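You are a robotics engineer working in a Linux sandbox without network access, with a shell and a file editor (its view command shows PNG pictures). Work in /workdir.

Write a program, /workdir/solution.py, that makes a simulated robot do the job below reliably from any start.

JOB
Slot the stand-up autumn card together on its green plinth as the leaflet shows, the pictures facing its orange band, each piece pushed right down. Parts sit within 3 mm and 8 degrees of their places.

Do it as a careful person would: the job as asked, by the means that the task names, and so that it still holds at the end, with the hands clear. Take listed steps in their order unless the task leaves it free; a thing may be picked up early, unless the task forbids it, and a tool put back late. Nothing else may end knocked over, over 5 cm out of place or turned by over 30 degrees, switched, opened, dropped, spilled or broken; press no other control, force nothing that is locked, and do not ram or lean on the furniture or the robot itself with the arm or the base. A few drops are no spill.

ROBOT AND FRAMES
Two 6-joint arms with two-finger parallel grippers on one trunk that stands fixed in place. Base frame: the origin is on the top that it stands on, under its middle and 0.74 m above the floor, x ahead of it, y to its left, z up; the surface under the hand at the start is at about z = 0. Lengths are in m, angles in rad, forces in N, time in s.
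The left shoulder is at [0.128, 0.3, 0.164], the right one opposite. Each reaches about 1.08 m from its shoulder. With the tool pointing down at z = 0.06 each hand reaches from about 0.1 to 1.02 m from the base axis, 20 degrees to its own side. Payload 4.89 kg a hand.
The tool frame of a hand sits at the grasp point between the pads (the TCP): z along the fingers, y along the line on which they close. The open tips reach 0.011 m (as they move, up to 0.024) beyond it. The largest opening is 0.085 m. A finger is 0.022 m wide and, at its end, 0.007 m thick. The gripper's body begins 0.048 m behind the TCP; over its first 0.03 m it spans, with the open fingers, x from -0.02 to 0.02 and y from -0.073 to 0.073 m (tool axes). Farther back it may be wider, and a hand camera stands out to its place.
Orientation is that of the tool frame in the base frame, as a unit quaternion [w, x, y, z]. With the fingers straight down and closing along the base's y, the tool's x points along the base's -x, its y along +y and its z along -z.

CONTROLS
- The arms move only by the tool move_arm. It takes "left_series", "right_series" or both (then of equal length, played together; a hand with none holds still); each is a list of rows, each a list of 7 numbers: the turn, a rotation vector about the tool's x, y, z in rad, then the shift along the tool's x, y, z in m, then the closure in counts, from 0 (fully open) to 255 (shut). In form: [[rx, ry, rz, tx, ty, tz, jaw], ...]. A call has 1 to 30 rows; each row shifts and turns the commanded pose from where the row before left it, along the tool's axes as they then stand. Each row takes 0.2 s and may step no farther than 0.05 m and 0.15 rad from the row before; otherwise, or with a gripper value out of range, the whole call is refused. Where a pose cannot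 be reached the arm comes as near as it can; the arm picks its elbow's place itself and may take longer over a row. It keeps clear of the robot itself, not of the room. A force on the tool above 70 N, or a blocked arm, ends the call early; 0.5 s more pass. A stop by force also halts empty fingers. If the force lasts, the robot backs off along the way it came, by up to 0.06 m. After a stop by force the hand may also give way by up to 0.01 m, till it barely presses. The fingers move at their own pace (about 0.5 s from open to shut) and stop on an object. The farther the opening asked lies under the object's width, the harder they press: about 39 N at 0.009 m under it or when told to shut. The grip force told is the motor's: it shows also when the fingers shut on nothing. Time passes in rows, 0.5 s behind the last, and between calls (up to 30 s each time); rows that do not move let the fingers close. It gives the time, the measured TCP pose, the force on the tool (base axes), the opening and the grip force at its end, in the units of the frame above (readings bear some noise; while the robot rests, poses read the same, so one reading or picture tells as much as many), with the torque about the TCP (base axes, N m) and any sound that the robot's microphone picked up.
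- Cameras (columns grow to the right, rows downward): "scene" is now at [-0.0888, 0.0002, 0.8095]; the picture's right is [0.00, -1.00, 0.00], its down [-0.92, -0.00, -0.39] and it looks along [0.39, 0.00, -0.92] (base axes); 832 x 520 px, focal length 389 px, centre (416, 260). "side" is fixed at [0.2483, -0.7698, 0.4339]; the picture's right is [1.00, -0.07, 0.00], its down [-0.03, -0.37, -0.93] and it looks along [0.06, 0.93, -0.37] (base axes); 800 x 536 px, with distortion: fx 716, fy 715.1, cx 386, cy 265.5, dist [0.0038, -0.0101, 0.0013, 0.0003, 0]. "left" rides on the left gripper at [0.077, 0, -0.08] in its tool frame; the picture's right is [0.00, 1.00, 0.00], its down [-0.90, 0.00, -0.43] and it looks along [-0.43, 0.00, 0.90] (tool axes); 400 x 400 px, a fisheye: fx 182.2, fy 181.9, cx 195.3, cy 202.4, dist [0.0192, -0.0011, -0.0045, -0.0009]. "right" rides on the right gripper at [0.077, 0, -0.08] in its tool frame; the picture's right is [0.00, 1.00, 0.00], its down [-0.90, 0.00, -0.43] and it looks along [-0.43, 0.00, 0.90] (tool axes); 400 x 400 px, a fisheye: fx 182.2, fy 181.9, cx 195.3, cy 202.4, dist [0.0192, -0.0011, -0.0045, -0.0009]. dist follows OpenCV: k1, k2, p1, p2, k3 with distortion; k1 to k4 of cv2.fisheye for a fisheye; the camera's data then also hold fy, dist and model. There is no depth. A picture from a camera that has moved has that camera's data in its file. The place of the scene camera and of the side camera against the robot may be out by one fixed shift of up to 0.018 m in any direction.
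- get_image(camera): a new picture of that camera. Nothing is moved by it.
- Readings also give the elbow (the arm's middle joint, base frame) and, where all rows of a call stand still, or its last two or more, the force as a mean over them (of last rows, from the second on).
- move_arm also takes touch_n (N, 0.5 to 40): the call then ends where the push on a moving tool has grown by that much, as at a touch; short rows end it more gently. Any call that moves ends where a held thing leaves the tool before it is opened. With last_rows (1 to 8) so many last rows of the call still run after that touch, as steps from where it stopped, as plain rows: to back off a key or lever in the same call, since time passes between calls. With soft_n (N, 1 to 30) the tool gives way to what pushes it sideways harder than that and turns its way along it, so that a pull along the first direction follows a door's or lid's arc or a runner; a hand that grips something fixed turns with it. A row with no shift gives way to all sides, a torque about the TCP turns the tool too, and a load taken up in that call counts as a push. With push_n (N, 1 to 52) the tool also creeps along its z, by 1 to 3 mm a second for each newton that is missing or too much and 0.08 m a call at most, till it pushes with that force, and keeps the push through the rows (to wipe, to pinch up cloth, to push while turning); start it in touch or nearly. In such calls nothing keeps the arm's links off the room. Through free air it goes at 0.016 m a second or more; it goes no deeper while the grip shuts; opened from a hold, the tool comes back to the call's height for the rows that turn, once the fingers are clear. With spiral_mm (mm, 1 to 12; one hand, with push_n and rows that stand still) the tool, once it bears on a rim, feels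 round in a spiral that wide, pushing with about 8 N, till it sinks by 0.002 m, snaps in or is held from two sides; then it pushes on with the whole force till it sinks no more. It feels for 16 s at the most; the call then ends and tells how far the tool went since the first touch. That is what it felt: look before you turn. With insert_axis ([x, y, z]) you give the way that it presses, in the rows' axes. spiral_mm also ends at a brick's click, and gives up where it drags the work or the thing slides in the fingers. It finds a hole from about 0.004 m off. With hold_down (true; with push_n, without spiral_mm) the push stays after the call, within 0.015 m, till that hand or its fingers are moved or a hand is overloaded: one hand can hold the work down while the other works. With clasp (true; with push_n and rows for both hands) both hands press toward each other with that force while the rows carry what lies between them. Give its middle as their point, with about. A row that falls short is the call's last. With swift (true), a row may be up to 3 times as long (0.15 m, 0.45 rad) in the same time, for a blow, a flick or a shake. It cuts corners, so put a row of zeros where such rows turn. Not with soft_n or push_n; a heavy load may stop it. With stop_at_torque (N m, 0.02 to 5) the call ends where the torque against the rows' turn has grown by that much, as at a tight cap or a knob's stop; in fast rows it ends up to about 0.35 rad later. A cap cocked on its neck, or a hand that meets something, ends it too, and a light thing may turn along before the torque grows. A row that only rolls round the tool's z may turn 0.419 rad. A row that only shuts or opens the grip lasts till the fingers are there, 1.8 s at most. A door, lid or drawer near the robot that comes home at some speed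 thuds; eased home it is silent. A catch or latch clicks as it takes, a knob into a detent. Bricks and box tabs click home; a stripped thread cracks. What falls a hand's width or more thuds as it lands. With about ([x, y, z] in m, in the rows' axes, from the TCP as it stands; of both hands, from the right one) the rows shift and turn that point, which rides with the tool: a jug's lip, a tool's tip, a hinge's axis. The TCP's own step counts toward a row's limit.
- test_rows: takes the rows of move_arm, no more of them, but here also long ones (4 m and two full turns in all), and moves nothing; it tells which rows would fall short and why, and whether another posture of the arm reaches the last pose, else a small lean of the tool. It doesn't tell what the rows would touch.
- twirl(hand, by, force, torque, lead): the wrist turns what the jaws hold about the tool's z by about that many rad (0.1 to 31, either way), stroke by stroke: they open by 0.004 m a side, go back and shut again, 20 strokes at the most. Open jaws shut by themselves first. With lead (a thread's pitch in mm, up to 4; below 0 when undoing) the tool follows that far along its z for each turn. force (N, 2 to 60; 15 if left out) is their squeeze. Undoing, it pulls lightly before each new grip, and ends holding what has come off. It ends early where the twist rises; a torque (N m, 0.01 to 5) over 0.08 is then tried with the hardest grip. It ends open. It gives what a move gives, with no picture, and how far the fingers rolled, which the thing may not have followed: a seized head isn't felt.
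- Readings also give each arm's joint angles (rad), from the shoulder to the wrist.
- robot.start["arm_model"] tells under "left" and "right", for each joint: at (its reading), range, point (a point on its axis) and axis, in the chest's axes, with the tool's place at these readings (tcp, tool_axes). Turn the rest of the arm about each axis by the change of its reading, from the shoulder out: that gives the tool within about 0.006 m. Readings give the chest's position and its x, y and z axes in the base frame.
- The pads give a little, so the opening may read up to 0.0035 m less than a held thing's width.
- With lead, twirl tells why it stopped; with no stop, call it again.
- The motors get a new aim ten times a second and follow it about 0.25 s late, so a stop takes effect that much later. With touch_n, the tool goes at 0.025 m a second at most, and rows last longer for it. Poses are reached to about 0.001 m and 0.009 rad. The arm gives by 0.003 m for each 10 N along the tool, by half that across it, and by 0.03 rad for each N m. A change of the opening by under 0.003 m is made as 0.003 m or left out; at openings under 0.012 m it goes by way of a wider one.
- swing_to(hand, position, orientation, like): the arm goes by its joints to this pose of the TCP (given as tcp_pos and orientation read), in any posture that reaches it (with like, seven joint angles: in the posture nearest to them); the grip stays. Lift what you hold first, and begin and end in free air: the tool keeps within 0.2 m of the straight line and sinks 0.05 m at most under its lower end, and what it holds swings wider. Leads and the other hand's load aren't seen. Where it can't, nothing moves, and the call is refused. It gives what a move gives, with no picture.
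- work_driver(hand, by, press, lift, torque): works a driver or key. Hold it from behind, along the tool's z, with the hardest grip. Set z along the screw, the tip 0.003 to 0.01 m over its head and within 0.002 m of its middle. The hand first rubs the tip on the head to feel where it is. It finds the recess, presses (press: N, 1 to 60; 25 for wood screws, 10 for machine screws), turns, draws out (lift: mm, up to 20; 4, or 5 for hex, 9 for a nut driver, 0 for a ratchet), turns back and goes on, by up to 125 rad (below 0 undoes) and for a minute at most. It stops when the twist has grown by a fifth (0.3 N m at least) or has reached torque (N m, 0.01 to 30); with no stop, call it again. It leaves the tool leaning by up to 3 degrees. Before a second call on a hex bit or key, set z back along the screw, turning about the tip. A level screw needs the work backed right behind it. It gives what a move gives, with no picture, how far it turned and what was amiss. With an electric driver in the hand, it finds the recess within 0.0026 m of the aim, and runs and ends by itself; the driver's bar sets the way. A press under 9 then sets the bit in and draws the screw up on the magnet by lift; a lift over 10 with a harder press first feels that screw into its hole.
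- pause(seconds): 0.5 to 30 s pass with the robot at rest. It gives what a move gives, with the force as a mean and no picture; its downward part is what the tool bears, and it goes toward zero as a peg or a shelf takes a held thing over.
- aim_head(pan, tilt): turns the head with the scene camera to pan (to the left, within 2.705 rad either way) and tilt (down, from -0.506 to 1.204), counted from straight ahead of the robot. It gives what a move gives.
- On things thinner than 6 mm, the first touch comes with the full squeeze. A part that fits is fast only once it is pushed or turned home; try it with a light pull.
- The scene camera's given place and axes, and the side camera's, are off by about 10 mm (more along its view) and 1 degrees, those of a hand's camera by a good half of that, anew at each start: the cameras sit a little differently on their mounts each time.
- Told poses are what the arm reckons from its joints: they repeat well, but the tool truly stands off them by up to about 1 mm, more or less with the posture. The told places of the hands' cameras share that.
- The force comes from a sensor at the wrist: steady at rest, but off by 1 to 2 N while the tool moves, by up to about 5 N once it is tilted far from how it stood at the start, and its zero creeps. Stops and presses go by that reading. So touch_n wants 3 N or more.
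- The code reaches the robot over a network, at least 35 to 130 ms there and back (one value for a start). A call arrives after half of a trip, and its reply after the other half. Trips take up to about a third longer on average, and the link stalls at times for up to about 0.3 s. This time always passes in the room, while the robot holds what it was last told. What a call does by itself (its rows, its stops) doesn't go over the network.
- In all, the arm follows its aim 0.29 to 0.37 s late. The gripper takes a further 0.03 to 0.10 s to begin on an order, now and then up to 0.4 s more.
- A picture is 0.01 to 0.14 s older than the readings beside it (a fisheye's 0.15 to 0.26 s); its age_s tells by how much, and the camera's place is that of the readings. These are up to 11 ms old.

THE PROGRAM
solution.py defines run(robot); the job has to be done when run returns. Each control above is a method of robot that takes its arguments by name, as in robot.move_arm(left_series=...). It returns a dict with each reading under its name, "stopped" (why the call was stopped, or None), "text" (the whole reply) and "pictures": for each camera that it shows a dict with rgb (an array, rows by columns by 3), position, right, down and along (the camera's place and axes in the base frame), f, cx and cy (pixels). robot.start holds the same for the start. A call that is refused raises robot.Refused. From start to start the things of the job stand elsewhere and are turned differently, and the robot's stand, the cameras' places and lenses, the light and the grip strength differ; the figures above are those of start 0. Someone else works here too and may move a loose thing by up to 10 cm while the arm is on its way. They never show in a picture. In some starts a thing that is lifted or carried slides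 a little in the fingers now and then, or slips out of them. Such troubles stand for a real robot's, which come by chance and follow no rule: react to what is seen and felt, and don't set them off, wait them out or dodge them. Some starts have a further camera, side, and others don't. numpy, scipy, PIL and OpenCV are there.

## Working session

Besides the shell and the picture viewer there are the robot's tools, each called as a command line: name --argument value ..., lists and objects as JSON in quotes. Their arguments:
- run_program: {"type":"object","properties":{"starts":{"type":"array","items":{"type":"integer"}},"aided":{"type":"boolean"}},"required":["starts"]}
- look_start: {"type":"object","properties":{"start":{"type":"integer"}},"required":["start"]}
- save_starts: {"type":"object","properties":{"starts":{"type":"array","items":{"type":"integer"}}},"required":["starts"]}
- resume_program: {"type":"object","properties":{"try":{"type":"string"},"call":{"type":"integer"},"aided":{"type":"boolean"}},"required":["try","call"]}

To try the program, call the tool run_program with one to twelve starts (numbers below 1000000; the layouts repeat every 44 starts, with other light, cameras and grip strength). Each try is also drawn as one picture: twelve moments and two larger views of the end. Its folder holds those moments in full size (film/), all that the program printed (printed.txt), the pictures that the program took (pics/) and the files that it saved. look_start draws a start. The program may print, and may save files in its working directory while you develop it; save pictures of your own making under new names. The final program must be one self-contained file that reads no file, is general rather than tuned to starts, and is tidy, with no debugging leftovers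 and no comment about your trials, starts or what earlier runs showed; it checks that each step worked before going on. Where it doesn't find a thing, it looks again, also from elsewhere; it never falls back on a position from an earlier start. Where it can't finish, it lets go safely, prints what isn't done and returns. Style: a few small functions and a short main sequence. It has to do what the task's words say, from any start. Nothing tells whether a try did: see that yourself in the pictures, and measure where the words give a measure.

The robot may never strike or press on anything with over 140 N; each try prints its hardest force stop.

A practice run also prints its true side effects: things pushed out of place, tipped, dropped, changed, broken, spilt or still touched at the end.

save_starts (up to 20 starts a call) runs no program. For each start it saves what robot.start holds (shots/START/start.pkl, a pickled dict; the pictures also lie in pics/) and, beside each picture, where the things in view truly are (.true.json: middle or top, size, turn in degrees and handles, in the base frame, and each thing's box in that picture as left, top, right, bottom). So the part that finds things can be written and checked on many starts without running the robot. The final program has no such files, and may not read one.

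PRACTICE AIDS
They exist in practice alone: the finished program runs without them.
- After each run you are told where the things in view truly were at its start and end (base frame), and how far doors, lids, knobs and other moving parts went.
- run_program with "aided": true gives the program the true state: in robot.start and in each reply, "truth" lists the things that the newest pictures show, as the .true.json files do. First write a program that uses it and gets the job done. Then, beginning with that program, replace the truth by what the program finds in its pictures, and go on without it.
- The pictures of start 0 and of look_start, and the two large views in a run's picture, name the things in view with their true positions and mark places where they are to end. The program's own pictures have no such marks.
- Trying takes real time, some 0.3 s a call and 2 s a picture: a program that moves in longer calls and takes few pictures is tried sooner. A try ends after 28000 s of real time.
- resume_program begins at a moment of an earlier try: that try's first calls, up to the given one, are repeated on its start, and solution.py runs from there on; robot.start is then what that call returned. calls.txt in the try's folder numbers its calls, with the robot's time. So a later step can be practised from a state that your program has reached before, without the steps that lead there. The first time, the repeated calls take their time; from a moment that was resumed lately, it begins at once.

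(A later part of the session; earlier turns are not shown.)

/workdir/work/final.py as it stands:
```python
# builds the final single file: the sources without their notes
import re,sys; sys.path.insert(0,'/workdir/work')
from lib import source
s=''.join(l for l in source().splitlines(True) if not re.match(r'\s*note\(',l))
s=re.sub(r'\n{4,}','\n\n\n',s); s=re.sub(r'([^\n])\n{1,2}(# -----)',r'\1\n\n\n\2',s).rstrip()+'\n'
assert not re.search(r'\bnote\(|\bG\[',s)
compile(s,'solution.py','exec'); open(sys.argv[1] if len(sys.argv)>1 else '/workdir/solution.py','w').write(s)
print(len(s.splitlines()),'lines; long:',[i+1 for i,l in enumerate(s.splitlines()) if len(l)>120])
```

```bash
cd /workdir/work; cat src/g_plan.py src/h_fit.py
```

```text
# ---------------------------------------------------------------- planning

LEANS = (0, 0.15, -0.15, 0.3, -0.3, 0.45, -0.45, 0.6, -0.6)
ROOMY, TIGHT = 0.005, -0.005
SPARE, SQUEEZE = 0.012, 0.011


def depth_of(piece):
    """How far below its top the fingertips take a piece."""
    return min(0.022, 0.47 * piece.height)


def top_grip(piece, flip, lean=0):
    return pointing_down((piece.height - depth_of(piece)) * Z, flip, lean) @ frame(-TIP * Z)


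def grip_room(bench, arm, grip, ends, things):
    """Spare room of the arm as it lifts the piece from each of these poses."""
    stances = [Stance(arm.side, moved(end @ grip, up * Z)) for end in ends for up in (0, 0.07, 0.14)]
    return room_for(bench, arm, stances, things)


def overreach(arm, poses):
    """How far the arm has to reach across the robot's middle."""
    return max(0, *(pose[1, 3] * MIRROR[arm.side][1] for pose in poses))


def best_grip(bench, piece, ends):
    """The easiest way to hold the piece by its top at all these poses: spare room, arm, and tool pose on the piece."""
    things, best = bench.standing(but=piece), (-np.inf, None, None)
    ways = itertools.product(LEANS, [arm for arm in bench.arms.values() if arm.calibrated], (0, np.pi))
    for lean, arm, flip in sorted(ways, key=lambda way: abs(way[0]) + 2 * overreach(way[1], ends)):
        room = grip_room(bench, arm, top_grip(piece, flip, lean), ends, things)
        if room > best[0] + 0.0005:
            best = (room, arm, top_grip(piece, flip, lean))
        if room >= ROOMY:
            break
    return best


def pair_up(bench):
    """Lets like pieces swap their goals where that leaves the hands more room."""
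    for a, b in itertools.combinations([piece for piece in bench.pieces if piece.board in bench.holders], 2):
        if a.name == b.name:
            straight, crossed = (min(best_grip(bench, piece, [piece.pose, bench.plinth.pose @ other.goal])[0]
                                     for piece, other in zip((a, b), order)) for order in ((a, b), (b, a)))
            if crossed > straight + 0.001:
                a.board, a.place, b.board, b.place = b.board, b.place, a.board, a.place


def tightest_step(bench, shift):
    """The least room that the hands would have for the remaining pieces with the plinth shifted."""
    trial, rooms = copy.copy(bench), [ROOMY]
    trial.boards, trial.pieces = copy.deepcopy((bench.boards, bench.pieces))
    trial.plinth.pose = moved(trial.plinth.pose, shift)
    pair_up(trial)
    for piece in trial.pieces:
        if not piece.fitted:
            start = [piece.pose] if piece.board in trial.holders else []
            rooms.append(best_grip(trial, piece, start + [trial.plinth.pose @ piece.goal])[0])
            piece.board, piece.place = trial.plinth, piece.goal
    return min(rooms)


def free_groove(bench, arm, piece, hold):
    """A holder and a free place in it where the arm can stand the piece so that it can be fitted from there."""
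    things, goal = bench.standing(but=piece), bench.plinth.pose @ piece.goal
    places = [(holder, place) for holder in bench.holders for turn in (0, np.pi)
              for place in groove_places(holder, piece, turn, 0.015, 0.01)]
    for holder, place in sorted(places, key=lambda spot: distance(spot[0].pose @ spot[1] @ hold, arm.pose)):
        pose = holder.pose @ place
        if (gap(carry_balls(pose, piece.balls), things) > 0.008 and grip_room(bench, arm, hold, [pose], things) > 0.002
                and best_grip(bench, piece, [pose, goal])[0] > 0):
            return holder, place
    return None


def pinches(piece):
    """Ways to take a lying piece by its edges, as (width, tool pose on the piece)."""
    xs = piece.rim[np.abs(piece.rim[:, 2] - 0.64 * piece.height) < 0.011, 0]
    spots = [(((xs.min() + xs.max()) / 2, 0, 0.64 * piece.height), X, np.ptp(xs))]
    if piece.name == "banner":
        spots = [((x, 0, piece.height / 2), Z, piece.height) for x in (-0.055, 0.055)]
    for (at, across, width), side, flip in itertools.product(spots, (Y, -Y), (1, -1)):
        if width + SPARE < WIDE:
            yield width, axes_frame(at, np.cross(flip * across, side), side) @ frame((THICK / 2 - tip_reach(width)) * Z)


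def onward_grips(bench, arm, piece):
    """The grips with which the arm can stand the piece at its place or in a groove, the most upright first."""
    things, goal = bench.standing(but=piece), bench.plinth.pose @ piece.goal
    for lean, flip in itertools.product(LEANS, (0, np.pi)):
        grip = top_grip(piece, flip, lean)
        if grip_room(bench, arm, grip, [goal], things) > 0 or free_groove(bench, arm, piece, grip):
            yield grip


def givers(bench, piece):
    """The arms whose partner could take the piece over and go on with it."""
    return [arm for arm in bench.arms.values() if any(True for _ in onward_grips(bench, bench.other(arm), piece))]


def hand_room(bench, tool, opening, things):
    """Spare room of a hand whose fingertips may touch the ground, up to 10 mm."""
    hand = carry_balls(tool @ frame(-0.002 * Z), hand_balls(opening))
    return min(gap(hand, things), bench.clearance(hand), 0.01)


def arm_room(bench, arm, tool, opening, things):
    """Spare room of the arm on its way to and from a pose at the ground."""
    stances = [Stance(arm.side, tool @ frame(-back * Z), opening) for back in (0.03, 0.08, 0.13)]
    return room_for(bench, arm, stances, things)


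def best_pinch(bench, arms, piece, pose):
    """The roomiest way to pinch the piece at this pose: spare room, arm, width, and tool pose on the piece."""
    things, best = bench.standing(but=piece), (-np.inf, None, None, None)
    for width, grip in pinches(piece):
        tool = pose @ grip
        room = hand_room(bench, tool, width + SPARE, things)
        if tool[2, 2] < -0.7 and room > best[0]:
            for arm in arms:
                spare = min(room, arm_room(bench, arm, tool, width + SPARE, things)) - 0.005 * overreach(arm, [tool])
                best = max(best, (spare, arm, width, grip), key=FIRST)
    return best


def meeting(bench, giver):
    """Where in the air the pinched piece can be passed on: its pose there and the other hand's grip."""
    taker, inward, things = bench.other(giver), MIRROR[giver.side][1] * Y, bench.standing()
    pinching = carry_balls(giver.hold, hand_balls(giver.opening + SQUEEZE))
    for grip in onward_grips(bench, taker, giver.piece):
        for slope, yaw in itertools.product((0.9, 0.7, 1.1), (0, 0.4, -0.4)):
            up, ahead = np.cos(slope) * Z + np.sin(slope) * inward, np.cos(slope) * inward - np.sin(slope) * Z
            along = np.cross(ahead, up) * np.sign(giver.hold[1, 2])
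            pose = frame((0.32, 0, 0.24), yaw * Z) @ axes_frame(0 * X, along, up)
            stances = [Stance(arm.side, pose @ hold @ frame(-back * Z), WIDE)
                       for arm, hold in ((giver, giver.hold), (taker, grip)) for back in (0, 0.08)]
            if (min(stance.leeway(bench, things) for stance in stances) > 0.01
                    and gap(pinching, carry_balls(grip, hand_balls(AJAR))) > -0.003):
                return pose, grip
    raise Trouble(f"the {giver.piece.name} cannot be passed to the {taker.side} hand")


def best_press(bench, points, things):
    """The roomiest way to run the shut fingertips over these points: spare room, arm, and tool pose at the first."""
    presses = []
    for arm, yaw in itertools.product(bench.arms.values(), np.arange(8) * np.pi / 4):
        poses = [pointing_down(point + TIP * Z, yaw) for point in points]
        stances = [Stance(arm.side, moved(pose, 0.025 * Z), SHUT) for pose in poses]
        room = min(gap(carry_balls(pose, hand_balls(SHUT)), things) for pose in poses)
        presses.append((min(room, room_for(bench, arm, stances, things)) - 0.005 * overreach(arm, poses), arm, poses[0]))
    return max(presses, key=FIRST)


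def best_drag(bench, arms, piece):
    """How to drag a loose piece to where it can be pinched: the arm, its pose on the piece, and the shift."""
    things, centre, drags = bench.standing(but=piece), apply(piece.pose, piece.centre), []
    start = gap(carry_balls(piece.pose, piece.balls), things)
    for length, bearing in itertools.product((0.03, 0.055, 0.08), np.arange(16) * np.pi / 8):
        way = np.array([np.cos(bearing), np.sin(bearing), 0])
        shifts = np.outer(np.linspace(0, length, 5), way)
        path = settled(bench, piece, np.array([moved(laid_flat(piece, piece.pose, way), shift) for shift in shifts]))
        free = min(gap(carry_balls(moved(piece.pose, shift), piece.balls), things) for shift in shifts) - min(start, 0)
        if free > -0.003 and path[:, 2, 3].max() < path[0, 2, 3] + 0.003:
            room, arm, pose = best_press(bench, centre + shifts[::2], things)
            merit = 3 * min(room, 0) + max(best_pinch(bench, arms, piece, path[-1])[0], -0.03) - 0.02 * length
            merit += 0.1 * min(gap(carry_balls(path[-1], piece.balls), things), 0.06)
            if room > -0.012 and centre[0] + shifts[-1, 0] < bench.far_side:
                drags.append((merit, arm, pose, shifts[-1]))
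    if not drags:
        raise Trouble(f"the {piece.name} lies hemmed in")
    return max(drags, key=FIRST)[1:]


# ---------------------------------------------------------------- handling the pieces

def holds(arm):
    return arm.read("gripper_force") > 3 and 0.001 < arm.read("grip_width") - arm.opening < SQUEEZE + 0.005


def check_hold(arm):
    if not holds(arm):
        raise Trouble(f"the {arm.piece.name} is not in the {arm.side} hand")


def flattened(grip):
    """The tool's pose on a piece once the fingers have pressed it flat between them."""
    z = unit(grip[:3, 2] * [1, 0, 1])
    return axes_frame(grip[:3, 3] * [1, 0, 1], np.cross(np.sign(grip[1, 1]) * Y, z), z)


def rise(arm, by):
    arm.go(moved(arm.pose, by * Z), 0.02)


def take(bench, arm, piece, grip):
    """Takes a standing piece by its top and lifts it."""
    arm.opening = AJAR
    poses = [moved(piece.pose @ frame(y * Y) @ grip, z * Z) for z in (0.07, 0.1, 0.14) for y in (-0.05, 0.05, 0)]
    view = visit(bench, arm, next((pose for pose in poses if is_free(bench, arm, pose)), poses[-1]))
    board_in(bench, view, piece.board)
    note("  shows", piece.name, match([Sight(bench, view, piece)], piece, piece.pose[None])[0])
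    if match([Sight(bench, view, piece)], piece, piece.pose[None])[0] < 4:
        look_again(bench, piece)
    pose = piece.pose
    travel(bench, arm, pose @ frame((depth_of(piece) + 0.012) * Z) @ grip, pose @ grip)
    piece.leave()
    if arm.feel(pose @ grip, stride=0.004):
        raise Trouble(f"the fingers met something on their way to the {piece.name}")
    arm.grip(SHUT)
    if not holds(arm):
        raise Trouble(f"the fingers missed the {piece.name}")
    arm.piece, arm.hold = piece, flattened(np.linalg.inv(pose) @ arm.pose)
    rise(arm, 0.04)
    check_hold(arm)


def hover(bench, arm, board, place, entry):
    """Brings the held piece over its place, and looks where the board now is."""
    for _ in range(3):
        before = board.pose
        goal = before @ place @ arm.hold
        view = visit(bench, arm, moved(goal, (entry + 0.03 - place[2, 3]) * Z), goal)
        check_hold(arm)
        if distance(before, board_in(bench, view, board)) < 0.008:
            break
    return view


def set_over(arm, goal, height):
    for _ in range(2):
        arm.go(moved(goal @ arm.hold, height * Z), 0.01)


def lower(arm, goal, height=-0.006, force=6):
    """Lowers the held piece toward this height over the goal till it touches. Returns the height reached."""
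    arm.feel(moved(goal @ arm.hold, height * Z), force)
    check_hold(arm)
    note("  lower", arm.piece.name, (arm.pose[2, 3] - (goal @ arm.hold)[2, 3]) * 1e3)
    return arm.pose[2, 3] - (goal @ arm.hold)[2, 3]


def rub(arm, goal, height, axis=1):
    """Rubs the held piece to and fro on what stopped it at this height, so that it finds its slot."""
    pressed = moved(goal @ arm.hold, (height - 0.0025) * Z)
    arm.play([moved(pressed, goal[:3, axis] * 0.002 * np.sin(turn)) for turn in np.linspace(0, 2 * np.pi, 17)])


def sag(arm, spot, height):
    """How far the held piece has slid down in the fingers, felt by setting its foot on a spot of known height."""
    set_over(arm, spot, height + 0.012)
    slid = lower(arm, spot, height - 0.006, 4) - height
    rise(arm, 0.02)
    return slid


def slot_in(bench, arm, board, place):
    """Pushes the held piece right down into a slot or groove. Returns whether it went in."""
    lead = board.top - place[2, 3]
    for shift in (0, 0, 0.002, -0.002):
        hover(bench, arm, board, place, board.top)
        goal = board.pose @ place @ frame(shift * X)
        set_over(arm, goal, lead + 0.012)
        first = last = lower(arm, goal)
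        if first > 0.0015:
            rub(arm, goal, first)
            last = lower(arm, goal, force=10)
        if abs(last) < 0.0015 or first - last > lead - 0.0015:
            return True
        rise(arm, lead + 0.012)
        arm.hold = moved(arm.hold, sag(arm, goal @ frame(0.006 * Y), lead) * Z)
    return False


def work_down(arm, goal, height, enough):
    """Lowers the held piece toward a height over the goal, rubbing where it sticks. Returns whether it got far enough."""
    reached = lower(arm, goal, height, 8)
    for axis in (0, 1, 0, 1):
        if reached > enough:
            rub(arm, goal, reached, axis)
            reached = lower(arm, goal, height, 12)
    return reached <= enough


def cross_lap(bench, arm, piece):
    """Slides the held piece down into the slots of those that it crosses. Returns whether it went home."""
    plinth, backdrop = bench.plinth, next(piece for piece in bench.pieces if piece.name == "backdrop")
    lead, meet = piece.entry - piece.goal[2, 3], piece.entry
    if piece.name == "tree":
        meet = 0.064
        hover(bench, arm, plinth, piece.goal, piece.entry)
        if abs(sag(arm, plinth.pose @ moved(piece.goal, 0.01 * Y - piece.goal[0, 3] / 8 * X), lead)) > 0.002:
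            return False
    view = hover(bench, arm, plinth, piece.goal, piece.entry)
    lean = locate(bench, backdrop, [(view, plinth.pose)], 0)[1]
    note("  lean", np.degrees(lean))
    goal, aim = plinth.pose @ piece.goal, plinth.pose @ moved(piece.goal, -lean * (meet - 0.009) * Y)
    caught = meet - piece.goal[2, 3] - 0.008
    set_over(arm, aim, lead + 0.012)
    if work_down(arm, aim, caught, caught + 0.002):
        arm.feel(moved(goal @ arm.hold, (caught - 0.002) * Z), 10, 0.001)
        if work_down(arm, goal, -0.006, 0.009):
            return True
    arm.go(moved(goal @ arm.hold, (lead + 0.02) * Z), 0.004)
    return False


def fit_in(bench, arm, piece):
    """Puts the held piece into its place on the plinth. Returns whether it went in."""
    if grip_room(bench, arm, arm.hold, [bench.plinth.pose @ piece.goal], bench.standing()) < TIGHT - 0.003:
        return False
    return slot_in(bench, arm, bench.plinth, piece.goal) if piece.goal[2, 3] == SEAT else cross_lap(bench, arm, piece)


def release(arm, board, place):
    piece = arm.piece
    arm.piece, piece.board, piece.place = None, board, place
    arm.grip(AJAR)
    rise(arm, depth_of(piece) + 0.015)


def stow(bench, arm):
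    """Stands the held piece in a groove, if one is free, and looks where it is, so that it can be taken anew."""
    piece, spot = arm.piece, free_groove(bench, arm, arm.piece, arm.hold)
    if spot and slot_in(bench, arm, *spot):
        release(arm, *spot)
        look_again(bench, piece)


def wedge(bench, arm, width):
    """Rocks the hand toward the pinched piece's long end. That end bears on the ground, so the piece seats deeper."""
    piece, start, tip, things = arm.piece, arm.pose, tip_reach(width) * Z, bench.standing()
    axis = -Y * np.sign(apply(np.linalg.inv(arm.hold), piece.centre)[0])

    def rocked(angle, turn):
        return start @ frame(tip - (0.001 + 0.014 * np.sin(angle)) * Z, turn * axis) @ frame(-tip)

    for angle in (0.45, 0.3):
        end = rocked(angle, angle)
        if min(hand_room(bench, end, width, things), arm_room(bench, arm, end, width, things)) > -0.001:
            poses = np.array([rocked(angle, turn) @ np.linalg.inv(arm.hold) for turn in np.linspace(0, angle, 30)])
            afloat = poses[:, 2, 3] - settled(bench, piece, poses)[:, 2, 3]
            arm.follow([rocked(turn, turn) for turn in np.linspace(0, angle, 12)[1:]])
            arm.hold = np.linalg.inv(poses[max(0, np.sum(afloat > 0) - 1)]) @ end
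            break


def pinch(bench, arm, piece, width, grip):
    """Takes a lying piece by its edges, closing in small steps with the fingertips on the ground, and lifts it."""
    arm.opening, tool = width + SPARE, piece.pose @ grip
    travel(bench, arm, tool @ frame(-0.04 * Z), tool)
    piece.leave()
    arm.feel(tool @ frame(0.008 * Z), 4, 0.003)
    note("  pinch depth", between(tool, arm.pose)[1] * 1e3)
    if between(tool, arm.pose)[1][2] < -0.003:
        raise Trouble(f"the fingers met something on their way to the {piece.name}")
    for opening in np.linspace(width + SPARE, width - SQUEEZE, 7)[1:]:
        stretch = tip_reach(max(opening, width)) - tip_reach(max(arm.opening, width))
        arm.opening = opening
        arm.play([arm.pose @ frame(-0.8 * stretch * Z)] * 2)
    depth = between(tool, arm.pose)[1][2]
    note("  pinch", width * 1e3, arm.read("grip_width") * 1e3, arm.read("gripper_force"), depth * 1e3, arm.read("contact_force"))
    arm.piece, arm.hold = piece, grip @ frame(depth * Z)
    check_hold(arm)
    if depth < 0.003:
        wedge(bench, arm, width)
    note("  wedged", np.degrees(norm(between(grip, arm.hold)[0])))
    arm.go(moved(arm.pose, -0.05 * tool[:3, 2]), 0.01)
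    check_hold(arm)


def hand_over(bench, giver):
    """Passes a pinched piece to the other hand, which takes it by its top."""
    piece, taker = giver.piece, bench.other(giver)
    pose, grip = meeting(bench, giver)
    taker.opening, before = AJAR, pose @ grip @ frame(-0.05 * Z)
    travel(bench, giver, pose @ giver.hold)
    go_round(bench, taker, before)
    for hold in (moved(grip, shift * X) for shift in (0, 0.002, -0.002)):
        check_hold(giver)
        if not taker.feel(pose @ hold, stride=0.004):
            taker.grip(SHUT)
        note("  passed", taker.read("grip_width") * 1e3, taker.read("contact_force"), giver.read("contact_force"), between(pose @ hold, taker.pose)[1] * 1e3)
        if holds(taker):
            break
        taker.grip(AJAR)
        taker.go(before, 0.02)
    else:
        raise Trouble(f"the {taker.side} hand missed the {piece.name}")
    giver.piece, taker.piece, taker.hold = None, piece, hold
    giver.grip(giver.opening + SQUEEZE + SPARE)
    giver.go(giver.pose @ frame(-0.07 * Z), 0.02)
    go_round(bench, giver, resting_pose(giver.side, BEARINGS[0]))
    stow(bench, taker)


def drag(bench, arm, pose, shift, force):
    """Comes down with shut fingers on what is under this pose, and slides it along."""
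    arm.opening = SHUT
    travel(bench, arm, moved(pose, 0.05 * Z), pose, moved(pose, shift))
    if arm.feel(moved(pose, -0.02 * Z), stride=0.003):
        arm.play(line_to(arm.pose, moved(arm.pose, shift), 0.002), push_n=force)
    rise(arm, 0.06)
    arm.grip(AJAR)


def slide_plinth(bench):
    """Draws the plinth away from the robot if the hands have no room to work at it. Returns whether it did."""
    plinth, best = bench.plinth, (tightest_step(bench, 0 * X), None)
    if best[0] > TIGHT:
        return False
    for length, way in itertools.product((0.04, 0.08, 0.12), unit(np.array([X, X + Y / 2, X - Y / 2]))):
        shift, there = length * way, moved(plinth.pose, length * way)
        if best[0] < 0.8 * ROOMY and there[0, 3] < 0.39 and not any(
                overlap(plinth, there, holder, holder.pose, 0.01) for holder in bench.holders):
            spots = plinth.pose[:3, 3] + plinth.top * Z + np.outer((0.055, 0.03, 0), way)
            room, arm, pose = max((best_press(bench, [spot, spot + shift], bench.standing()) for spot in spots), key=FIRST)
            best = max(best, (min(room, tightest_step(bench, shift)), arm, pose, shift), key=FIRST)
    note("SLIDE", best[0] * 1e3, best[-1] is not None and best[-1] * 1e3)
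    if best[1] is not None:
        drag(bench, *best[1:], 12)
        plinth.pose = moved(plinth.pose, best[-1])
    return best[1] is not None


def set_right(bench, piece):
    """Brings a piece that no grip can carry to its place into a better position, and looks for it anew if need be."""
    room, arm, grip = best_grip(bench, piece, [piece.pose])
    if room > TIGHT and free_groove(bench, arm, piece, grip):
        take(bench, arm, piece, grip)
        stow(bench, arm)
        return
    arms = givers(bench, piece)
    room, arm, width, grip = best_pinch(bench, arms, piece, piece.pose)
    note("PINCH", piece.name, room * 1e3, arm and arm.side)
    if room > -0.001:
        pinch(bench, arm, piece, width, grip)
    elif piece.board is bench.table:
        arm, pose, shift = best_drag(bench, arms, piece)
        note("DRAG", piece.name, arm.side, shift * 1e3)
        drag(bench, arm, pose, shift, 6)
        piece.place = moved(piece.place, shift)
        piece.leave()
        find_fallen(bench, piece)
    else:
        raise Trouble(f"no hand can bring the {piece.name} to its place")


def advance(bench, piece):
    """Takes the next step that brings the piece toward its place on the plinth."""
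    arm = next((arm for arm in bench.arms.values() if arm.piece), None)
    if arm is None:
        pair_up(bench)
        room, arm, grip = best_grip(bench, piece, [piece.pose, bench.plinth.pose @ piece.goal])
        note("PLAN", piece.name, arm.side, room * 1e3, np.arcsin(grip[0, 2]))
        if room > TIGHT:
            take(bench, arm, piece, grip)
        else:
            set_right(bench, piece)
    elif arm.opening != SHUT:
        hand_over(bench, arm)
    elif arm.piece is piece and fit_in(bench, arm, piece):
        release(arm, bench.plinth, piece.goal)
    else:
        stow(bench, arm)
```

```bash
cd /workdir/work; cat smoke.py x6.py spy.py run2.py
```

```text
# runs solution.py on the kinematic stand-in, with the seeing replaced by the truth
import sys,os; sys.path.insert(0,'/workdir/work')
from fake import *
os.makedirs(f'/tmp/sm{os.getpid()}'); os.chdir(f'/tmp/sm{os.getpid()}'); G_={}; from lib import source; exec(source('z')+''.join('\n'+open('/workdir/work/'+f).read() for f in ['spy.py','run2.py']+os.environ.get('EXTRA','').split()),G_); exec(open('/workdir/work/aid.py').read(),G_)
globals().update({k:v for k,v in G_.items() if k[0]!='_'})
import random
class F(Fake):
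    def move_arm(s,**kw):
        b=G_['G']['bench']; r=super().move_arm(**kw); r['text']=''
        for h in('left','right'):
            if h+'_series' in kw:
                a=b.arms[h]; jaw=kw[h+'_series'][-1][6]; w=0.085*(1-jaw/255); shut=jaw==255 or min(abs(w-x) for x in(0.022,0.055))<0.0005 or (abs(w-0.024)<0.0005 and (a.piece or getattr(s,'last',None)==0.042))
                if not a.piece and abs(w-getattr(s,'w',0))>0.001: s.last=round(getattr(s,'w',0),3); s.w=w
                r[h+'_grip_width']=w+0.003*bool(shut); r[h+'_gripper_force']=30*bool(shut)
                if a.piece and 'touch_n' in kw:
                    a.reading=r; z=(a.pose@np.linalg.inv(a.hold))[2,3]; floor=G_['FLOOR']
                    if z<floor: r[h+'_tcp_pos'][2]+=floor-z; r['stopped']='as was asked'
                if not a.piece and w>0.03 and 'touch_n' in kw: r['stopped']='as was asked'; r[h+'_tcp_pos'][2]+=0.0065
                if not a.piece and jaw==255 and 'touch_n' in kw: r['stopped']='as was asked'; r[h+'_tcp_pos'][2]+=0.02
        return r
    def pause(s,seconds): r=super().pause(seconds); r['text']=''; return r
    def get_image(s,camera): return {**super().get_image(camera),'text':''}
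def lower_(arm,goal,height=-0.006,force=6):
    G_['FLOOR']=goal[2,3]+(height+0.006 if force==4 else 0); return lower(arm,goal,height,force)
def sharp(b,p,near):
    views_round(b,frame(near),(-.5,.5))
    if getattr(p,'dragged',0): P=laid_flat(p,p.lost,X); return 99,settled(b,p,P[None])[0],[]
    while True:
        P=settled(b,p,(frame(near+RANDOM.normal(0,0.04,3),RANDOM.uniform(0,7)*Z)@frame(turn=RANDOM.choice([0,np.pi/2,-np.pi/2] if p.name!='backdrop' else [0])*X)@frame(-p.centre))[None])[0]
        if gap(carry_balls(P,p.balls),b.standing())>-0.002: return 99,P,[]
def best_drag_(b,a,p): p.dragged=1; return best_drag(b,a,p)
for n in map(int,sys.argv[1:]):
    def fb(b):
        if b.plinth.pose is None: G_['from_truth'](b,things(n))
        else: find_boards(b)
    G_.update(FLOOR=0,holds=lambda a:a.opening!=0.025,lower=lower_,find_boards=fb,sightings=lambda B,v:[(1,b,b.pose) for b in B.boards],seating=lambda *a:[99,0],slid_back=lambda *a:False,PATIENCE=5000,board_in=lambda b,v,bd:bd.pose,fit_mount=lambda v,b,p,*a:(p,np.eye(4),[1]),match=lambda s,p,pl:np.ones(len(pl))*99,locate=lambda *a:np.zeros(2),sharp_look=sharp,best_drag=best_drag_)
    G_['G'].pop('rng',0); G_['G']['clock']=0; G_['note']('START',n); f=F(n); G_['run'](f); print('start',n,f.calls,'calls',round(f.r['clock']),'s',flush=True)
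G_['OUT'].flush()
os.system(r'grep -v "  lower\|  shows\|  lean\|PLAN\|boards\|  check\|  calib\|  p[ial]\|FOUND\|test drop" notes.txt | cut -c1-200 > /tmp/smoke%s.txt'%sys.argv[1])
_take=take
def take(bench,arm,piece,grip):
    _take(bench,arm,piece,grip)
    if piece.name in FLAT and not hasattr(piece,'tried'):
        piece.tried=True
        rng=np.random.default_rng(len(LOG)); best=None
        for _ in range(600):
            x,y,yaw,s=rng.uniform(0.15,0.4),rng.uniform(-0.5,0.5),rng.uniform(0,6.28),rng.choice([-1,1])
            pose=frame((x,y,0.012),yaw*Z)@frame(turn=s*0.7*X)
            flat=frame((x,y,0.03),yaw*Z)@frame(turn=s*1.57*X)
            b=carry_balls(flat,piece.balls); b[:,2]=0.01
            c=min(np.min([norm(np.maximum(np.abs(apply(np.linalg.inv(bd.pose),b[:,:3]))-[*bd.size/2,1],0)) for bd in bench.boards]),0.03)
            if best and c<=best[0]: continue
            if all(is_free(bench,arm,moved(pose@arm.hold,u*Z)) for u in (0.02,0.1)): best=(c,pose)
        if best:
            travel(bench,arm,moved(best[1]@arm.hold,0.08*Z)); arm.go(best[1]@arm.hold); arm.grip(0.05)
            arm.go(arm.pose@frame(-0.06*Z))
            raise Trouble('test drop of the '+piece.name)
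FLAT=('acorn','pumpkin','toadstool','birch','maple','beech','tree','banner')
import pickle, traceback
LOG=[]; OUT=open('notes.txt','w'); G={}
def fmt(a):
    if isinstance(a,(float,np.floating)): return '%.2f'%a
    if isinstance(a,np.ndarray): return np.array2string(a,precision=1,suppress_small=True)
    return str(a)
def note(*a): print('%6.1f'%G['clock'],*map(fmt,a),file=OUT,flush=True)
KEY={'plinth':'plinth','small holder':'small slotted','large holder':'large slotted'}
def wrap(a,m=360): return (a+m/2)%m-m/2
def compare(truth):
    b=G['bench']; out=[]
    for bd in b.boards:
        for t in truth:
            if KEY[bd.name] in t['name']:
                now=(*t['centre'][:2],t['yaw']); old=G.setdefault(bd.name,now); G[bd.name]=now
                if max(abs(now[0]-old[0]),abs(now[1]-old[1]))>0.0015 or abs(wrap(now[2]-old[2]))>1.5: out.append('MOVED %s %s -> %s'%(bd.name,old,now))
    for p in b.pieces:
        arm=[a for a in b.arms.values() if a.piece is p]
        if arm: pose=arm[0].pose@np.linalg.inv(arm[0].hold)
        elif p.board and p.board.pose is not None: pose=p.pose
        else: continue
        c=np.insert((p.outline.min(0)+p.outline.max(0))/2,1,0)
        ts=[(np.linalg.norm(d),d,t) for t in truth if p.name in t['name'] and t['size'][1]<0.005 for d in [apply(np.linalg.inv(pose),t['centre'])-c]]
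        if not ts: continue
        n,d,t=min(ts,key=lambda x:x[0]); dy=wrap(t['yaw']-np.degrees(table_values(pose)[2]))
        if n>0.05 and p.name in('acorn','tree') and not arm: continue
        key=(bool(arm),tuple(np.round(d/0.002)),round(dy/2),t['tilt']//2)
        if (arm or n>0.0035 or abs(dy)>2 or t['tilt']>4 or (p.board is b.plinth and p.height>0.09)) and (arm or G.get(p)!=key): G[p]=key; out.append('%s %s d=%s yaw%+.0f tilt%s z%s'%('HELD' if arm else 'OFF',p.name,fmt(d*1e3),dy,t['tilt'],t['foot_top_z']))
    for o in out: note(o)
class Spy:
    def __init__(s,robot): s.r=robot; s.start=robot.start; s.Refused=robot.Refused; G['clock']=0; G['n']=0
    def __getattr__(s,k):
        def call(**kw):
            r=getattr(s.r,k)(**kw); G['n']+=1; G['clock']=r.get('clock',G['clock'])
            if r.get('stopped') and 'as was asked' not in r['stopped']: note('STOP',G['n'],r['stopped'])
            if 'microphone' in r['text'] or r.get('sound'): note('SOUND',G['n'],r.get('sound') or r['text'][-150:])
            if k=='get_image':
                a=G['bench'].arms.get(kw['camera'])
                if a: LOG.append(dict(n=G['n'],side=a.side,picture=r['pictures'][a.side],reading={k:v for k,v in a.reading.items() if k not in('pictures','truth')},truth=r.get('truth'),opening=a.opening,mount=a.mount,
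                    piece=a.piece and G['bench'].pieces.index(a.piece),hold=a.hold,boards=[(b.pose,b.searched) for b in G['bench'].boards],pieces=[(p.board and (G['bench'].boards+[G['bench'].table]).index(p.board),p.place) for p in G['bench'].pieces]))
                if r.get('truth'): compare(r['truth'])
            return r
        return call
_board_in=board_in
def board_in(bench,view,board):
    old=board.pose
    if board is bench.table: return old
    try: return _board_in(bench,view,board)
    finally: note('  see',G['n'],board.name,fit_board(view,board,board.pose,bench.standing(),(1.5,))[1],np.array(table_values(np.linalg.inv(old)@board.pose))*[1e3,1e3,57.3])
def restore(robot,run,n):
    L=pickle.load(open(f'/workdir/runs/{run}/log.pkl','rb')); e=[l for l in L if l['n']<=n][-1]
    robot=Spy(robot); G['bench']=b=Bench(robot); G['n']=n; r=robot.pause(seconds=0.5)
    for a in b.arms.values():
        a.reading=r; l=[l for l in L if l['side']==a.side][-1]; a.mount=l['mount']; a.calibrated=not np.allclose(a.mount,np.eye(4))
        w=float(a.read('grip_width')); a.opening=WIDE if w>0.06 else AJAR if w>0.015 else SHUT
    for bd,(p,s) in zip(b.boards,e['boards']): bd.pose,bd.searched=p,s
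    for p,(k,pl) in zip(b.pieces,e['pieces']):
        p.board,p.place=(None if k is None else (b.boards+[b.table])[k]),pl
        if k==0: p.place=p.goal
    if e['piece'] is not None: a=b.arms[e['side']]; a.piece,a.hold=b.pieces[e['piece']],e['hold']
    return robot,b,b.arms[e['side']]
_init=Bench.__init__
def init(self,robot): _init(self,robot); G['bench']=self
Bench.__init__=init
_run=run
def run(robot):
    robot=Spy(robot); LOG.clear()
    try: _run(robot); robot.get_image(camera='scene')
    except Exception: note(traceback.format_exc())
    note('END',G['n'],sum(p.fitted for p in G['bench'].pieces))
    pickle.dump(LOG,open('log.pkl','wb'))
```

```bash
cd /workdir/work; python final.py; cat lib.py fake.py aid.py; cat src/f_loose.py
```

```text
1768 lines; long: [118, 120, 124, 619, 700, 723, 857, 894, 940, 944, 1039, 1045, 1140, 1167, 1192, 1193, 1376, 1499, 1635]
import glob
def source(upto='z'):
    return ''.join(open(f).read() for f in sorted(glob.glob('/workdir/work/src/*.py')) if f.split('/')[-1][0]<=upto)
# a kinematic stand-in for the robot, to catch slips of the pen before a real try
import sys; sys.path.insert(0,'/workdir/work')
import numpy as np
from scipy.spatial.transform import Rotation as Rot
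from common import things,start
class Fake:
    class Refused(Exception): pass
    def __init__(s,n):
        s.start=dict(start(n)); s.start['truth']=things(n); s.r={k:v for k,v in s.start.items() if k!='pictures'}; s.calls=0
    def move_arm(s,**kw):
        s.r=dict(s.r); s.calls+=1
        for h in('left','right'):
            rows=kw.get(h+'_series')
            if rows is None: continue
            assert 1<=len(rows)<=30
            w,x,y,z=s.r[h+'_orientation']; R=Rot.from_quat([x,y,z,w]); p=np.array(s.r[h+'_tcp_pos'])
            for r in rows:
                assert np.linalg.norm(r[:3])<=0.15 and np.linalg.norm(r[3:6])<=0.05 and 0<=r[6]<=255,r
                p=p+R.apply(r[3:6]); R=R*Rot.from_rotvec(r[:3])
            s.r[h+'_tcp_pos']=p.tolist(); s.r[h+'_orientation']=R.as_quat()[[3,0,1,2]].tolist(); s.r['clock']+=0.2*len(rows)+0.5
        s.r['stopped']=None
        return s.r
    def pause(s,seconds): s.r=dict(s.r); s.r['clock']+=seconds; return s.r
    def test_rows(s,**kw): return {'text':'every row is in reach'}
    def get_image(s,camera): return {'pictures':s.start['pictures'],'truth':[]}
if __name__=='__main__':
    import os; os.chdir('/tmp'); G={}; exec(open('/workdir/solution.py').read(),G)
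    for n in map(int,sys.argv[1:]): print('start',n); f=Fake(n); G['run'](f); print(f.calls,'calls')
import pickle
np.set_printoptions(precision=2,suppress=True,linewidth=160)
HOME={'small holder':[('acorn',-0.036,-0.07),('toadstool',-0.036,0),('acorn',0.04,0),('birch',-0.036,0.07),('beech',0.04,0.07)],
      'large holder':[('pumpkin',-0.045,-0.09),('maple',0.045,-0.09),('banner',0,-0.03),('tree',-0.05,0.03),('tree',0.05,0.03),('backdrop',0,0.09)]}
def from_truth(bench,T):
    pick=lambda n:[t for t in T if n in t['name']]
    for b,n in zip(bench.boards,('plinth','small slotted','large slotted')):
        t=pick(n)
        if t: b.pose=frame([*t[0]['centre'][:2],0],np.radians(t[0]['yaw'])*Z)
        else:
            for nm,*loc in HOME[b.name]:
                if nm not in('acorn','tree') and pick(nm):
                    t=pick(nm)[0]; b.pose=frame([*t['centre'][:2],0],np.radians(t['yaw'])*Z)@frame([-loc[0],-loc[1],0])
    for b in bench.holders:
        b.searched=True
        for n,x,y in HOME[b.name]:
            p=[p for p in bench.pieces if p.name==n and p.board is None]
            if p and b.pose is not None: p[0].board=b; p[0].place=frame([x,y,0.005])


# ---------------------------------------------------------------- finding a piece that fell

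VOXEL = 0.002
RANDOM = np.random.default_rng(0)


def hints(view, piece):
    """For each pixel, how likely it lies on the piece's face, going by its colour, and how likely on its rim."""
    tint = -np.diff(cv2.GaussianBlur(view.shade, (0, 0), 0.7))
    bins = tuple(np.moveaxis(np.clip(np.round(tint / 0.025 + 30), 0, 99).astype(int), 2, 0))
    counts = np.zeros((100, 100))
    np.add.at(counts, bins, view.depths(NOTHING) > 1)
    common = gaussian_filter(counts / counts.sum(), 1)[bins] / 0.025 ** 2
    own = sum(np.exp(-0.5 * (norm(tint - mean) / width) ** 2) / (4 * np.pi * width ** 2)
              for mean, width in ((piece.tints[0][:2], 0.18), (PLAIN[:2], 0.07))) * (view.shade[..., 1] > 4.3)
    face = own / (own + common + 0.05)
    ridge = np.tanh(cv2.morphologyEx(view.shade[..., 2], cv2.MORPH_TOPHAT, np.ones((5, 5))) / 0.15)
    face = np.maximum(cv2.morphologyEx(face, cv2.MORPH_OPEN, np.ones((3, 3))), face * ridge)
    edge = np.tanh(norm(np.dstack(view.slopes)) / 0.15)
    return np.dstack([face, gaussian_filter(edge * cv2.dilate(face, np.ones((5, 5))), 0.7)]).astype(np.float32)


class Evidence:
    """What some views show of a piece that is neither in a hand nor at a known place."""

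    def __init__(self, bench, piece, views):
        self.bench, self.piece = bench, piece
        self.sights, self.maps = [Sight(bench, view, piece) for view in views], [hints(view, piece) for view in views]

    def shared(self, points):
        """The hints that all views share at these rows of points."""
        logs = sum(np.log(0.1 + np.where(sight.view.sees(points, sight.depths)[..., None],
                                         sight.view.sample(sight.view.pixels(points), image).clip(0), 0.15))
                   for sight, image in zip(self.sights, self.maps))
        return np.exp(logs / len(self.sights)) - 0.1

    def merit(self, poses):
        """How well poses match. It counts for one if the piece stands as it was held, or on the ground, or in a slot."""
        piece, upright = self.piece, np.exp((poses[:, 2, 2] - 1) / 0.002)
        face, rim = (self.shared(apply(poses, points)) for points in (few(piece.face, 30), few(piece.rim[:, :3], 50)))
        sunk = (settled(self.bench, piece, poses) - poses)[:, 2, 3]
        afloat = np.minimum(np.abs(sunk), np.where(upright > 0.01, np.abs(sunk - SLOT_DEPTH), 1))
        return (match(self.sights, piece, poses) * (0.1 + 0.5 * face[..., 0].mean(1) + rim[..., 1].mean(1))
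                * (1 - np.clip(40 * (afloat - 0.002), 0, 0.3)) * (1 + 0.2 * upright * (poses[:, :3, 0] @ piece.lost[:3, 0])))


class Space:
    """The room over the table round a point: for each voxel, the shared hints and its height over the ground."""

    def __init__(self, evidence, near, reach):
        bench, reach = evidence.bench, reach + np.ptp(evidence.piece.outline, axis=0).max() / 2
        self.corner, self.shape = np.array([*near[:2] - reach, -0.0125]), (int(2 * reach / VOXEL),) * 2 + (75,)
        row = self.corner + VOXEL * np.indices((1, *self.shape[1:])).reshape(3, -1).T

        def slabs(counts):
            points = row + VOXEL * counts[:, None, None] * X
            shared = evidence.shared(points) * (points[..., :1] < bench.far_side + 0.04)
            return np.dstack([shared, points[..., 2] - bench.ground(points)]).astype(np.float32)

        self.values = in_parts(slabs, np.arange(self.shape[0]), 10).reshape(*self.shape, 3)
        self.values[[0, -1]] = self.values[:, [0, -1]] = 0

    def scorer(self, piece, blur):
        """A quick measure of how well poses of the piece agree with the hints and rest on the ground."""
        values = gaussian_filter(self.values, (blur, blur, blur, 0)).reshape(-1, 3)

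        def score(poses):
            face, rim = (values.take(np.ravel_multi_index(tuple(cells.astype(int).T), self.shape, "clip"), 0)
                         for points in (few(piece.face, 20), few(piece.rim[:, :3], 40))
                         for cells in [apply(moved(poses, -self.corner), points) / VOXEL + 0.5])
            afloat = np.maximum(np.abs(rim[..., 2].min(0)) - 0.003, 0)
            return 0.5 * face[..., 0].mean(0) + rim[..., 1].mean(0) - 20 * afloat
        return score

    def spots(self, count):
        """Random points on the table, the more of them where the hints are stronger."""
        weight = gaussian_filter(self.values[..., 7:30, 0], 2).max(2) ** 2 + 1e-9
        cells = np.unravel_index(RANDOM.choice(weight.size, count, p=(weight / weight.sum()).ravel()), weight.shape)
        return self.corner + VOXEL * np.c_[cells[0], cells[1], np.zeros(count)]


def settled(bench, piece, poses):
    """The poses raised or lowered till the piece rests on the ground."""
    rim, poses = apply(poses, few(piece.rim[:, :3], 30)), poses.copy()
    poses[:, 2, 3] += (bench.ground(rim) - rim[..., 2]).max(1) + np.abs(poses[:, 2, 1]) * THICK / 2
    return poses


def scattered(bench, piece, spots):
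    """Random ways for a piece to come to rest at these spots: upright, on edge, leaning or nearly flat."""
    kind, spin, yaw = RANDOM.random((3, len(spots)))
    tilt = np.select([kind < 0.3, kind < 0.4], [0, RANDOM.uniform(-1.5, 1.5, len(spots))],
                     RANDOM.normal(RANDOM.choice([-np.pi / 2, np.pi / 2], len(spots)), 0.25))
    turns = Rotation.from_euler("yxz", np.c_[2 * np.pi * spin * (kind > 0.15), tilt, 2 * np.pi * yaw])
    return settled(bench, piece, frames(spots, turns) @ frame(-piece.centre))


def nudged(piece, poses, moves):
    """The poses shifted and turned about the piece's centre; turns are given by how far they move its rim."""
    x, _, z = 1.5 * piece.rim[:, :3].std(0)
    steps = frames(moves[:, :3], Rotation.from_rotvec(moves[:, 3:] / [z, np.hypot(x, z), x]))
    return poses @ frame(piece.centre) @ steps @ frame(-piece.centre)


def best_of(piece, poses, scores, count):
    """The best poses, where those that crowd at one spot count for less."""
    poses, rank = poses[np.argsort(-scores)], np.arange(len(poses))
    spots = np.round(apply(poses, piece.centre[None])[:, 0] / 0.02) @ [1, 1000, 0]
    order, rivals = np.argsort(spots, kind="stable"), rank.copy()
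    rivals[order] = rank - np.searchsorted(spots[order], spots[order])
    return poses[np.argsort((rivals + 1) * np.sqrt(rank - rivals + 1))[:count]]


def climb(score, piece, poses, rounds):
    """Improves poses by random trials, in rounds of (poses kept, trials for each, step). Returns the best first."""
    scores = in_parts(score, poses)
    for keep, trials, step in rounds:
        poses = np.repeat(best_of(piece, poses, scores, keep), trials, 0)
        moves = RANDOM.normal(0, step, (len(poses), 6)) * (RANDOM.random((len(poses), 6)) < 0.6)
        moves[::trials] = 0
        poses = nudged(piece, poses, moves)
        scores = in_parts(score, poses).reshape(-1, trials)
        poses, scores = poses[np.arange(len(scores)) * trials + scores.argmax(1)], scores.max(1)
    return best_of(piece, poses, scores, len(poses))


def distinct(piece, poses, count):
    """The first so many poses that differ from those before them."""
    marks, kept = apply(poses, few(piece.rim[:, :3], 6)), [0]
    for k in range(len(poses)):
        if len(kept) < count and norm(marks[kept] - marks[k]).mean(1).min() > 0.003:
            kept.append(k)
    return poses[kept]


def polish(score, piece, pose, reach=0.005):
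    """The best pose near this one, after its score."""
    best = differential_evolution(lambda moves: -score(nudged(piece, pose, moves.T)), [(-reach, reach)] * 6,
                                  x0=np.zeros(6), popsize=6, maxiter=35, tol=0.002, recombination=0.9, mutation=(0.4, 0.8),
                                  rng=RANDOM, vectorized=True, updating="deferred", polish=False)
    return -best.fun, nudged(piece, pose, best.x[None])[0]


def candidates(evidence, near, reach):
    """The poses round a point that the evidence bears out best."""
    bench, piece, space = evidence.bench, evidence.piece, Space(evidence, near, reach)
    poses = in_parts(functools.partial(scattered, bench, piece), space.spots(150000))
    poses = climb(space.scorer(piece, 1.2), piece, poses, [(5000, 10, 0.004), (3000, 15, 0.003)])
    poses = distinct(piece, climb(space.scorer(piece, 0.5), piece, poses,
                                  [(2000, 15, 0.003), (1500, 20, 0.002), (1500, 20, 0.0015), (1500, 20, 0.001)]), 150)
    poses = np.vstack([poses, poses @ frame(2 * piece.centre * X, np.pi * Z), [bench.plinth.pose @ piece.goal]] +
                      [board.pose @ groove_places(board, piece, turn) for board in bench.boards for turn in (0, np.pi)])
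    poses = poses[norm(apply(poses, piece.centre[None])[:, 0, :2] - near[:2]) < 1.5 * reach]
    return climb(evidence.merit, piece, poses, [(100, 8, 0.0015), (50, 12, 0.0015), (25, 20, 0.001), (12, 25, 0.001)])


def sharp_look(bench, piece, near):
    """Looks round a point for the piece, then closely at the likeliest spot. Returns merit, pose and the views."""
    views = views_round(bench, frame(near, RANDOM.uniform(0, 2 * np.pi) * Z), [0.55] * 5, spin=0.4 * np.pi)
    pose = candidates(Evidence(bench, piece, views), near, 0.15)[0]
    near, top = apply(pose, piece.centre), apply(pose, piece.rim[:, :3])[:, 2].max()
    heights = [z for z in (0.15, 0.19, 0.24, 0.28) if z > min(top, 0.13) + 0.115]
    yaw = np.arctan2(pose[1, 1], pose[0, 1]) + np.pi / 4
    views += views_round(bench, frame(near, yaw * Z), [0.5] * 4, heights, np.pi / 2)
    evidence = Evidence(bench, piece, views)
    finds = [polish(evidence.merit, piece, pose, 0.007) for pose in distinct(piece, candidates(evidence, near, 0.03), 3)]
    return *max(finds, key=FIRST), views


def laid_flat(piece, pose, way=0 * X):
    """The pose of a piece once it lies flat; one that stands on an edge falls the given way."""
    normal, centre = pose[:3, 1], apply(pose, piece.centre)
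    tip = Rotation.align_vectors([Z], [normal * np.sign(normal @ (Z - 0.2 * way))])[0].as_rotvec()
    return frame(centre, tip) @ frame(-centre) @ pose


def levelled(bench, piece, pose):
    """The pose at rest on the ground. A piece that nearly stands, or nearly lies flat unpropped, does so wholly."""
    if pose[2, 2] > 0.995:
        pose = on_table(table_values(pose))
    elif abs(pose[2, 1]) > 0.985:
        flat = settled(bench, piece, laid_flat(piece, pose)[None])[0]
        centre = apply(flat, piece.centre[None])
        if centre[0, 2] - bench.ground(centre)[0] < THICK:
            return flat
    return settled(bench, piece, pose[None])[0]


def note_place(bench, piece, pose, views):
    """Notes where the piece is: at its goal, in a slot or groove, or loose on the table."""
    places = [(board, place) for board in bench.boards for turn in (0, np.pi) for place in groove_places(board, piece, turn)]
    for board, place in [(bench.plinth, piece.goal)] + sorted(places, key=lambda spot: distance(spot[0].pose @ spot[1], pose)):
        turn, shift = between(board.pose @ place, pose)
        if norm(shift) < 0.005 and norm(turn) < 0.15:
            piece.board, piece.place = board, place
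            break
    else:
        piece.board, piece.place = bench.table, levelled(bench, piece, pose)
    if not piece.fitted and piece.place[2, 2] > 0.9999:
        piece.place = piece.place @ frame(locate(bench, piece, [(view, piece.board.pose) for view in views])[0] * X)


def find_fallen(bench, piece):
    """Searches for a piece round where it was last, and farther off unless it shows clearly there."""
    slipped, piece.slipped = piece.slipped, False
    if slipped and slid_back(bench, piece):
        return
    last, finds = apply(piece.lost, piece.centre), []
    doubtful = (7 + 0.16 * len(piece.rim)) * 0.8 ** piece.vain_searches
    for near in last + 0.17 * np.array([0 * X, X, Y, -Y, -X]):
        merit, pose, views = sharp_look(bench, piece, np.clip(near, [0.12, -0.7, 0], [0.42, 0.9, 0]))
        note("FOUND", piece.name, merit, doubtful, apply(pose, piece.centre) * 1e3, np.degrees(np.arccos(pose[2, 1:3])))
        centre = apply(pose, piece.centre)
        merit *= 1 - max(0, norm((centre - last)[:2]) - 0.1)
        if merit > doubtful and centre[0] < bench.far_side + 0.02:
            finds.append((merit, pose, views))
            if merit > 1.2 * doubtful:
                break
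    piece.vain_searches = 0 if finds else piece.vain_searches + 1
    if not finds:
        raise Trouble(f"the {piece.name} was not found")
    note_place(bench, piece, *max(finds, key=FIRST)[1:])
    note("  place", piece.board.name, piece.place[:3, 3] * 1e3)
```

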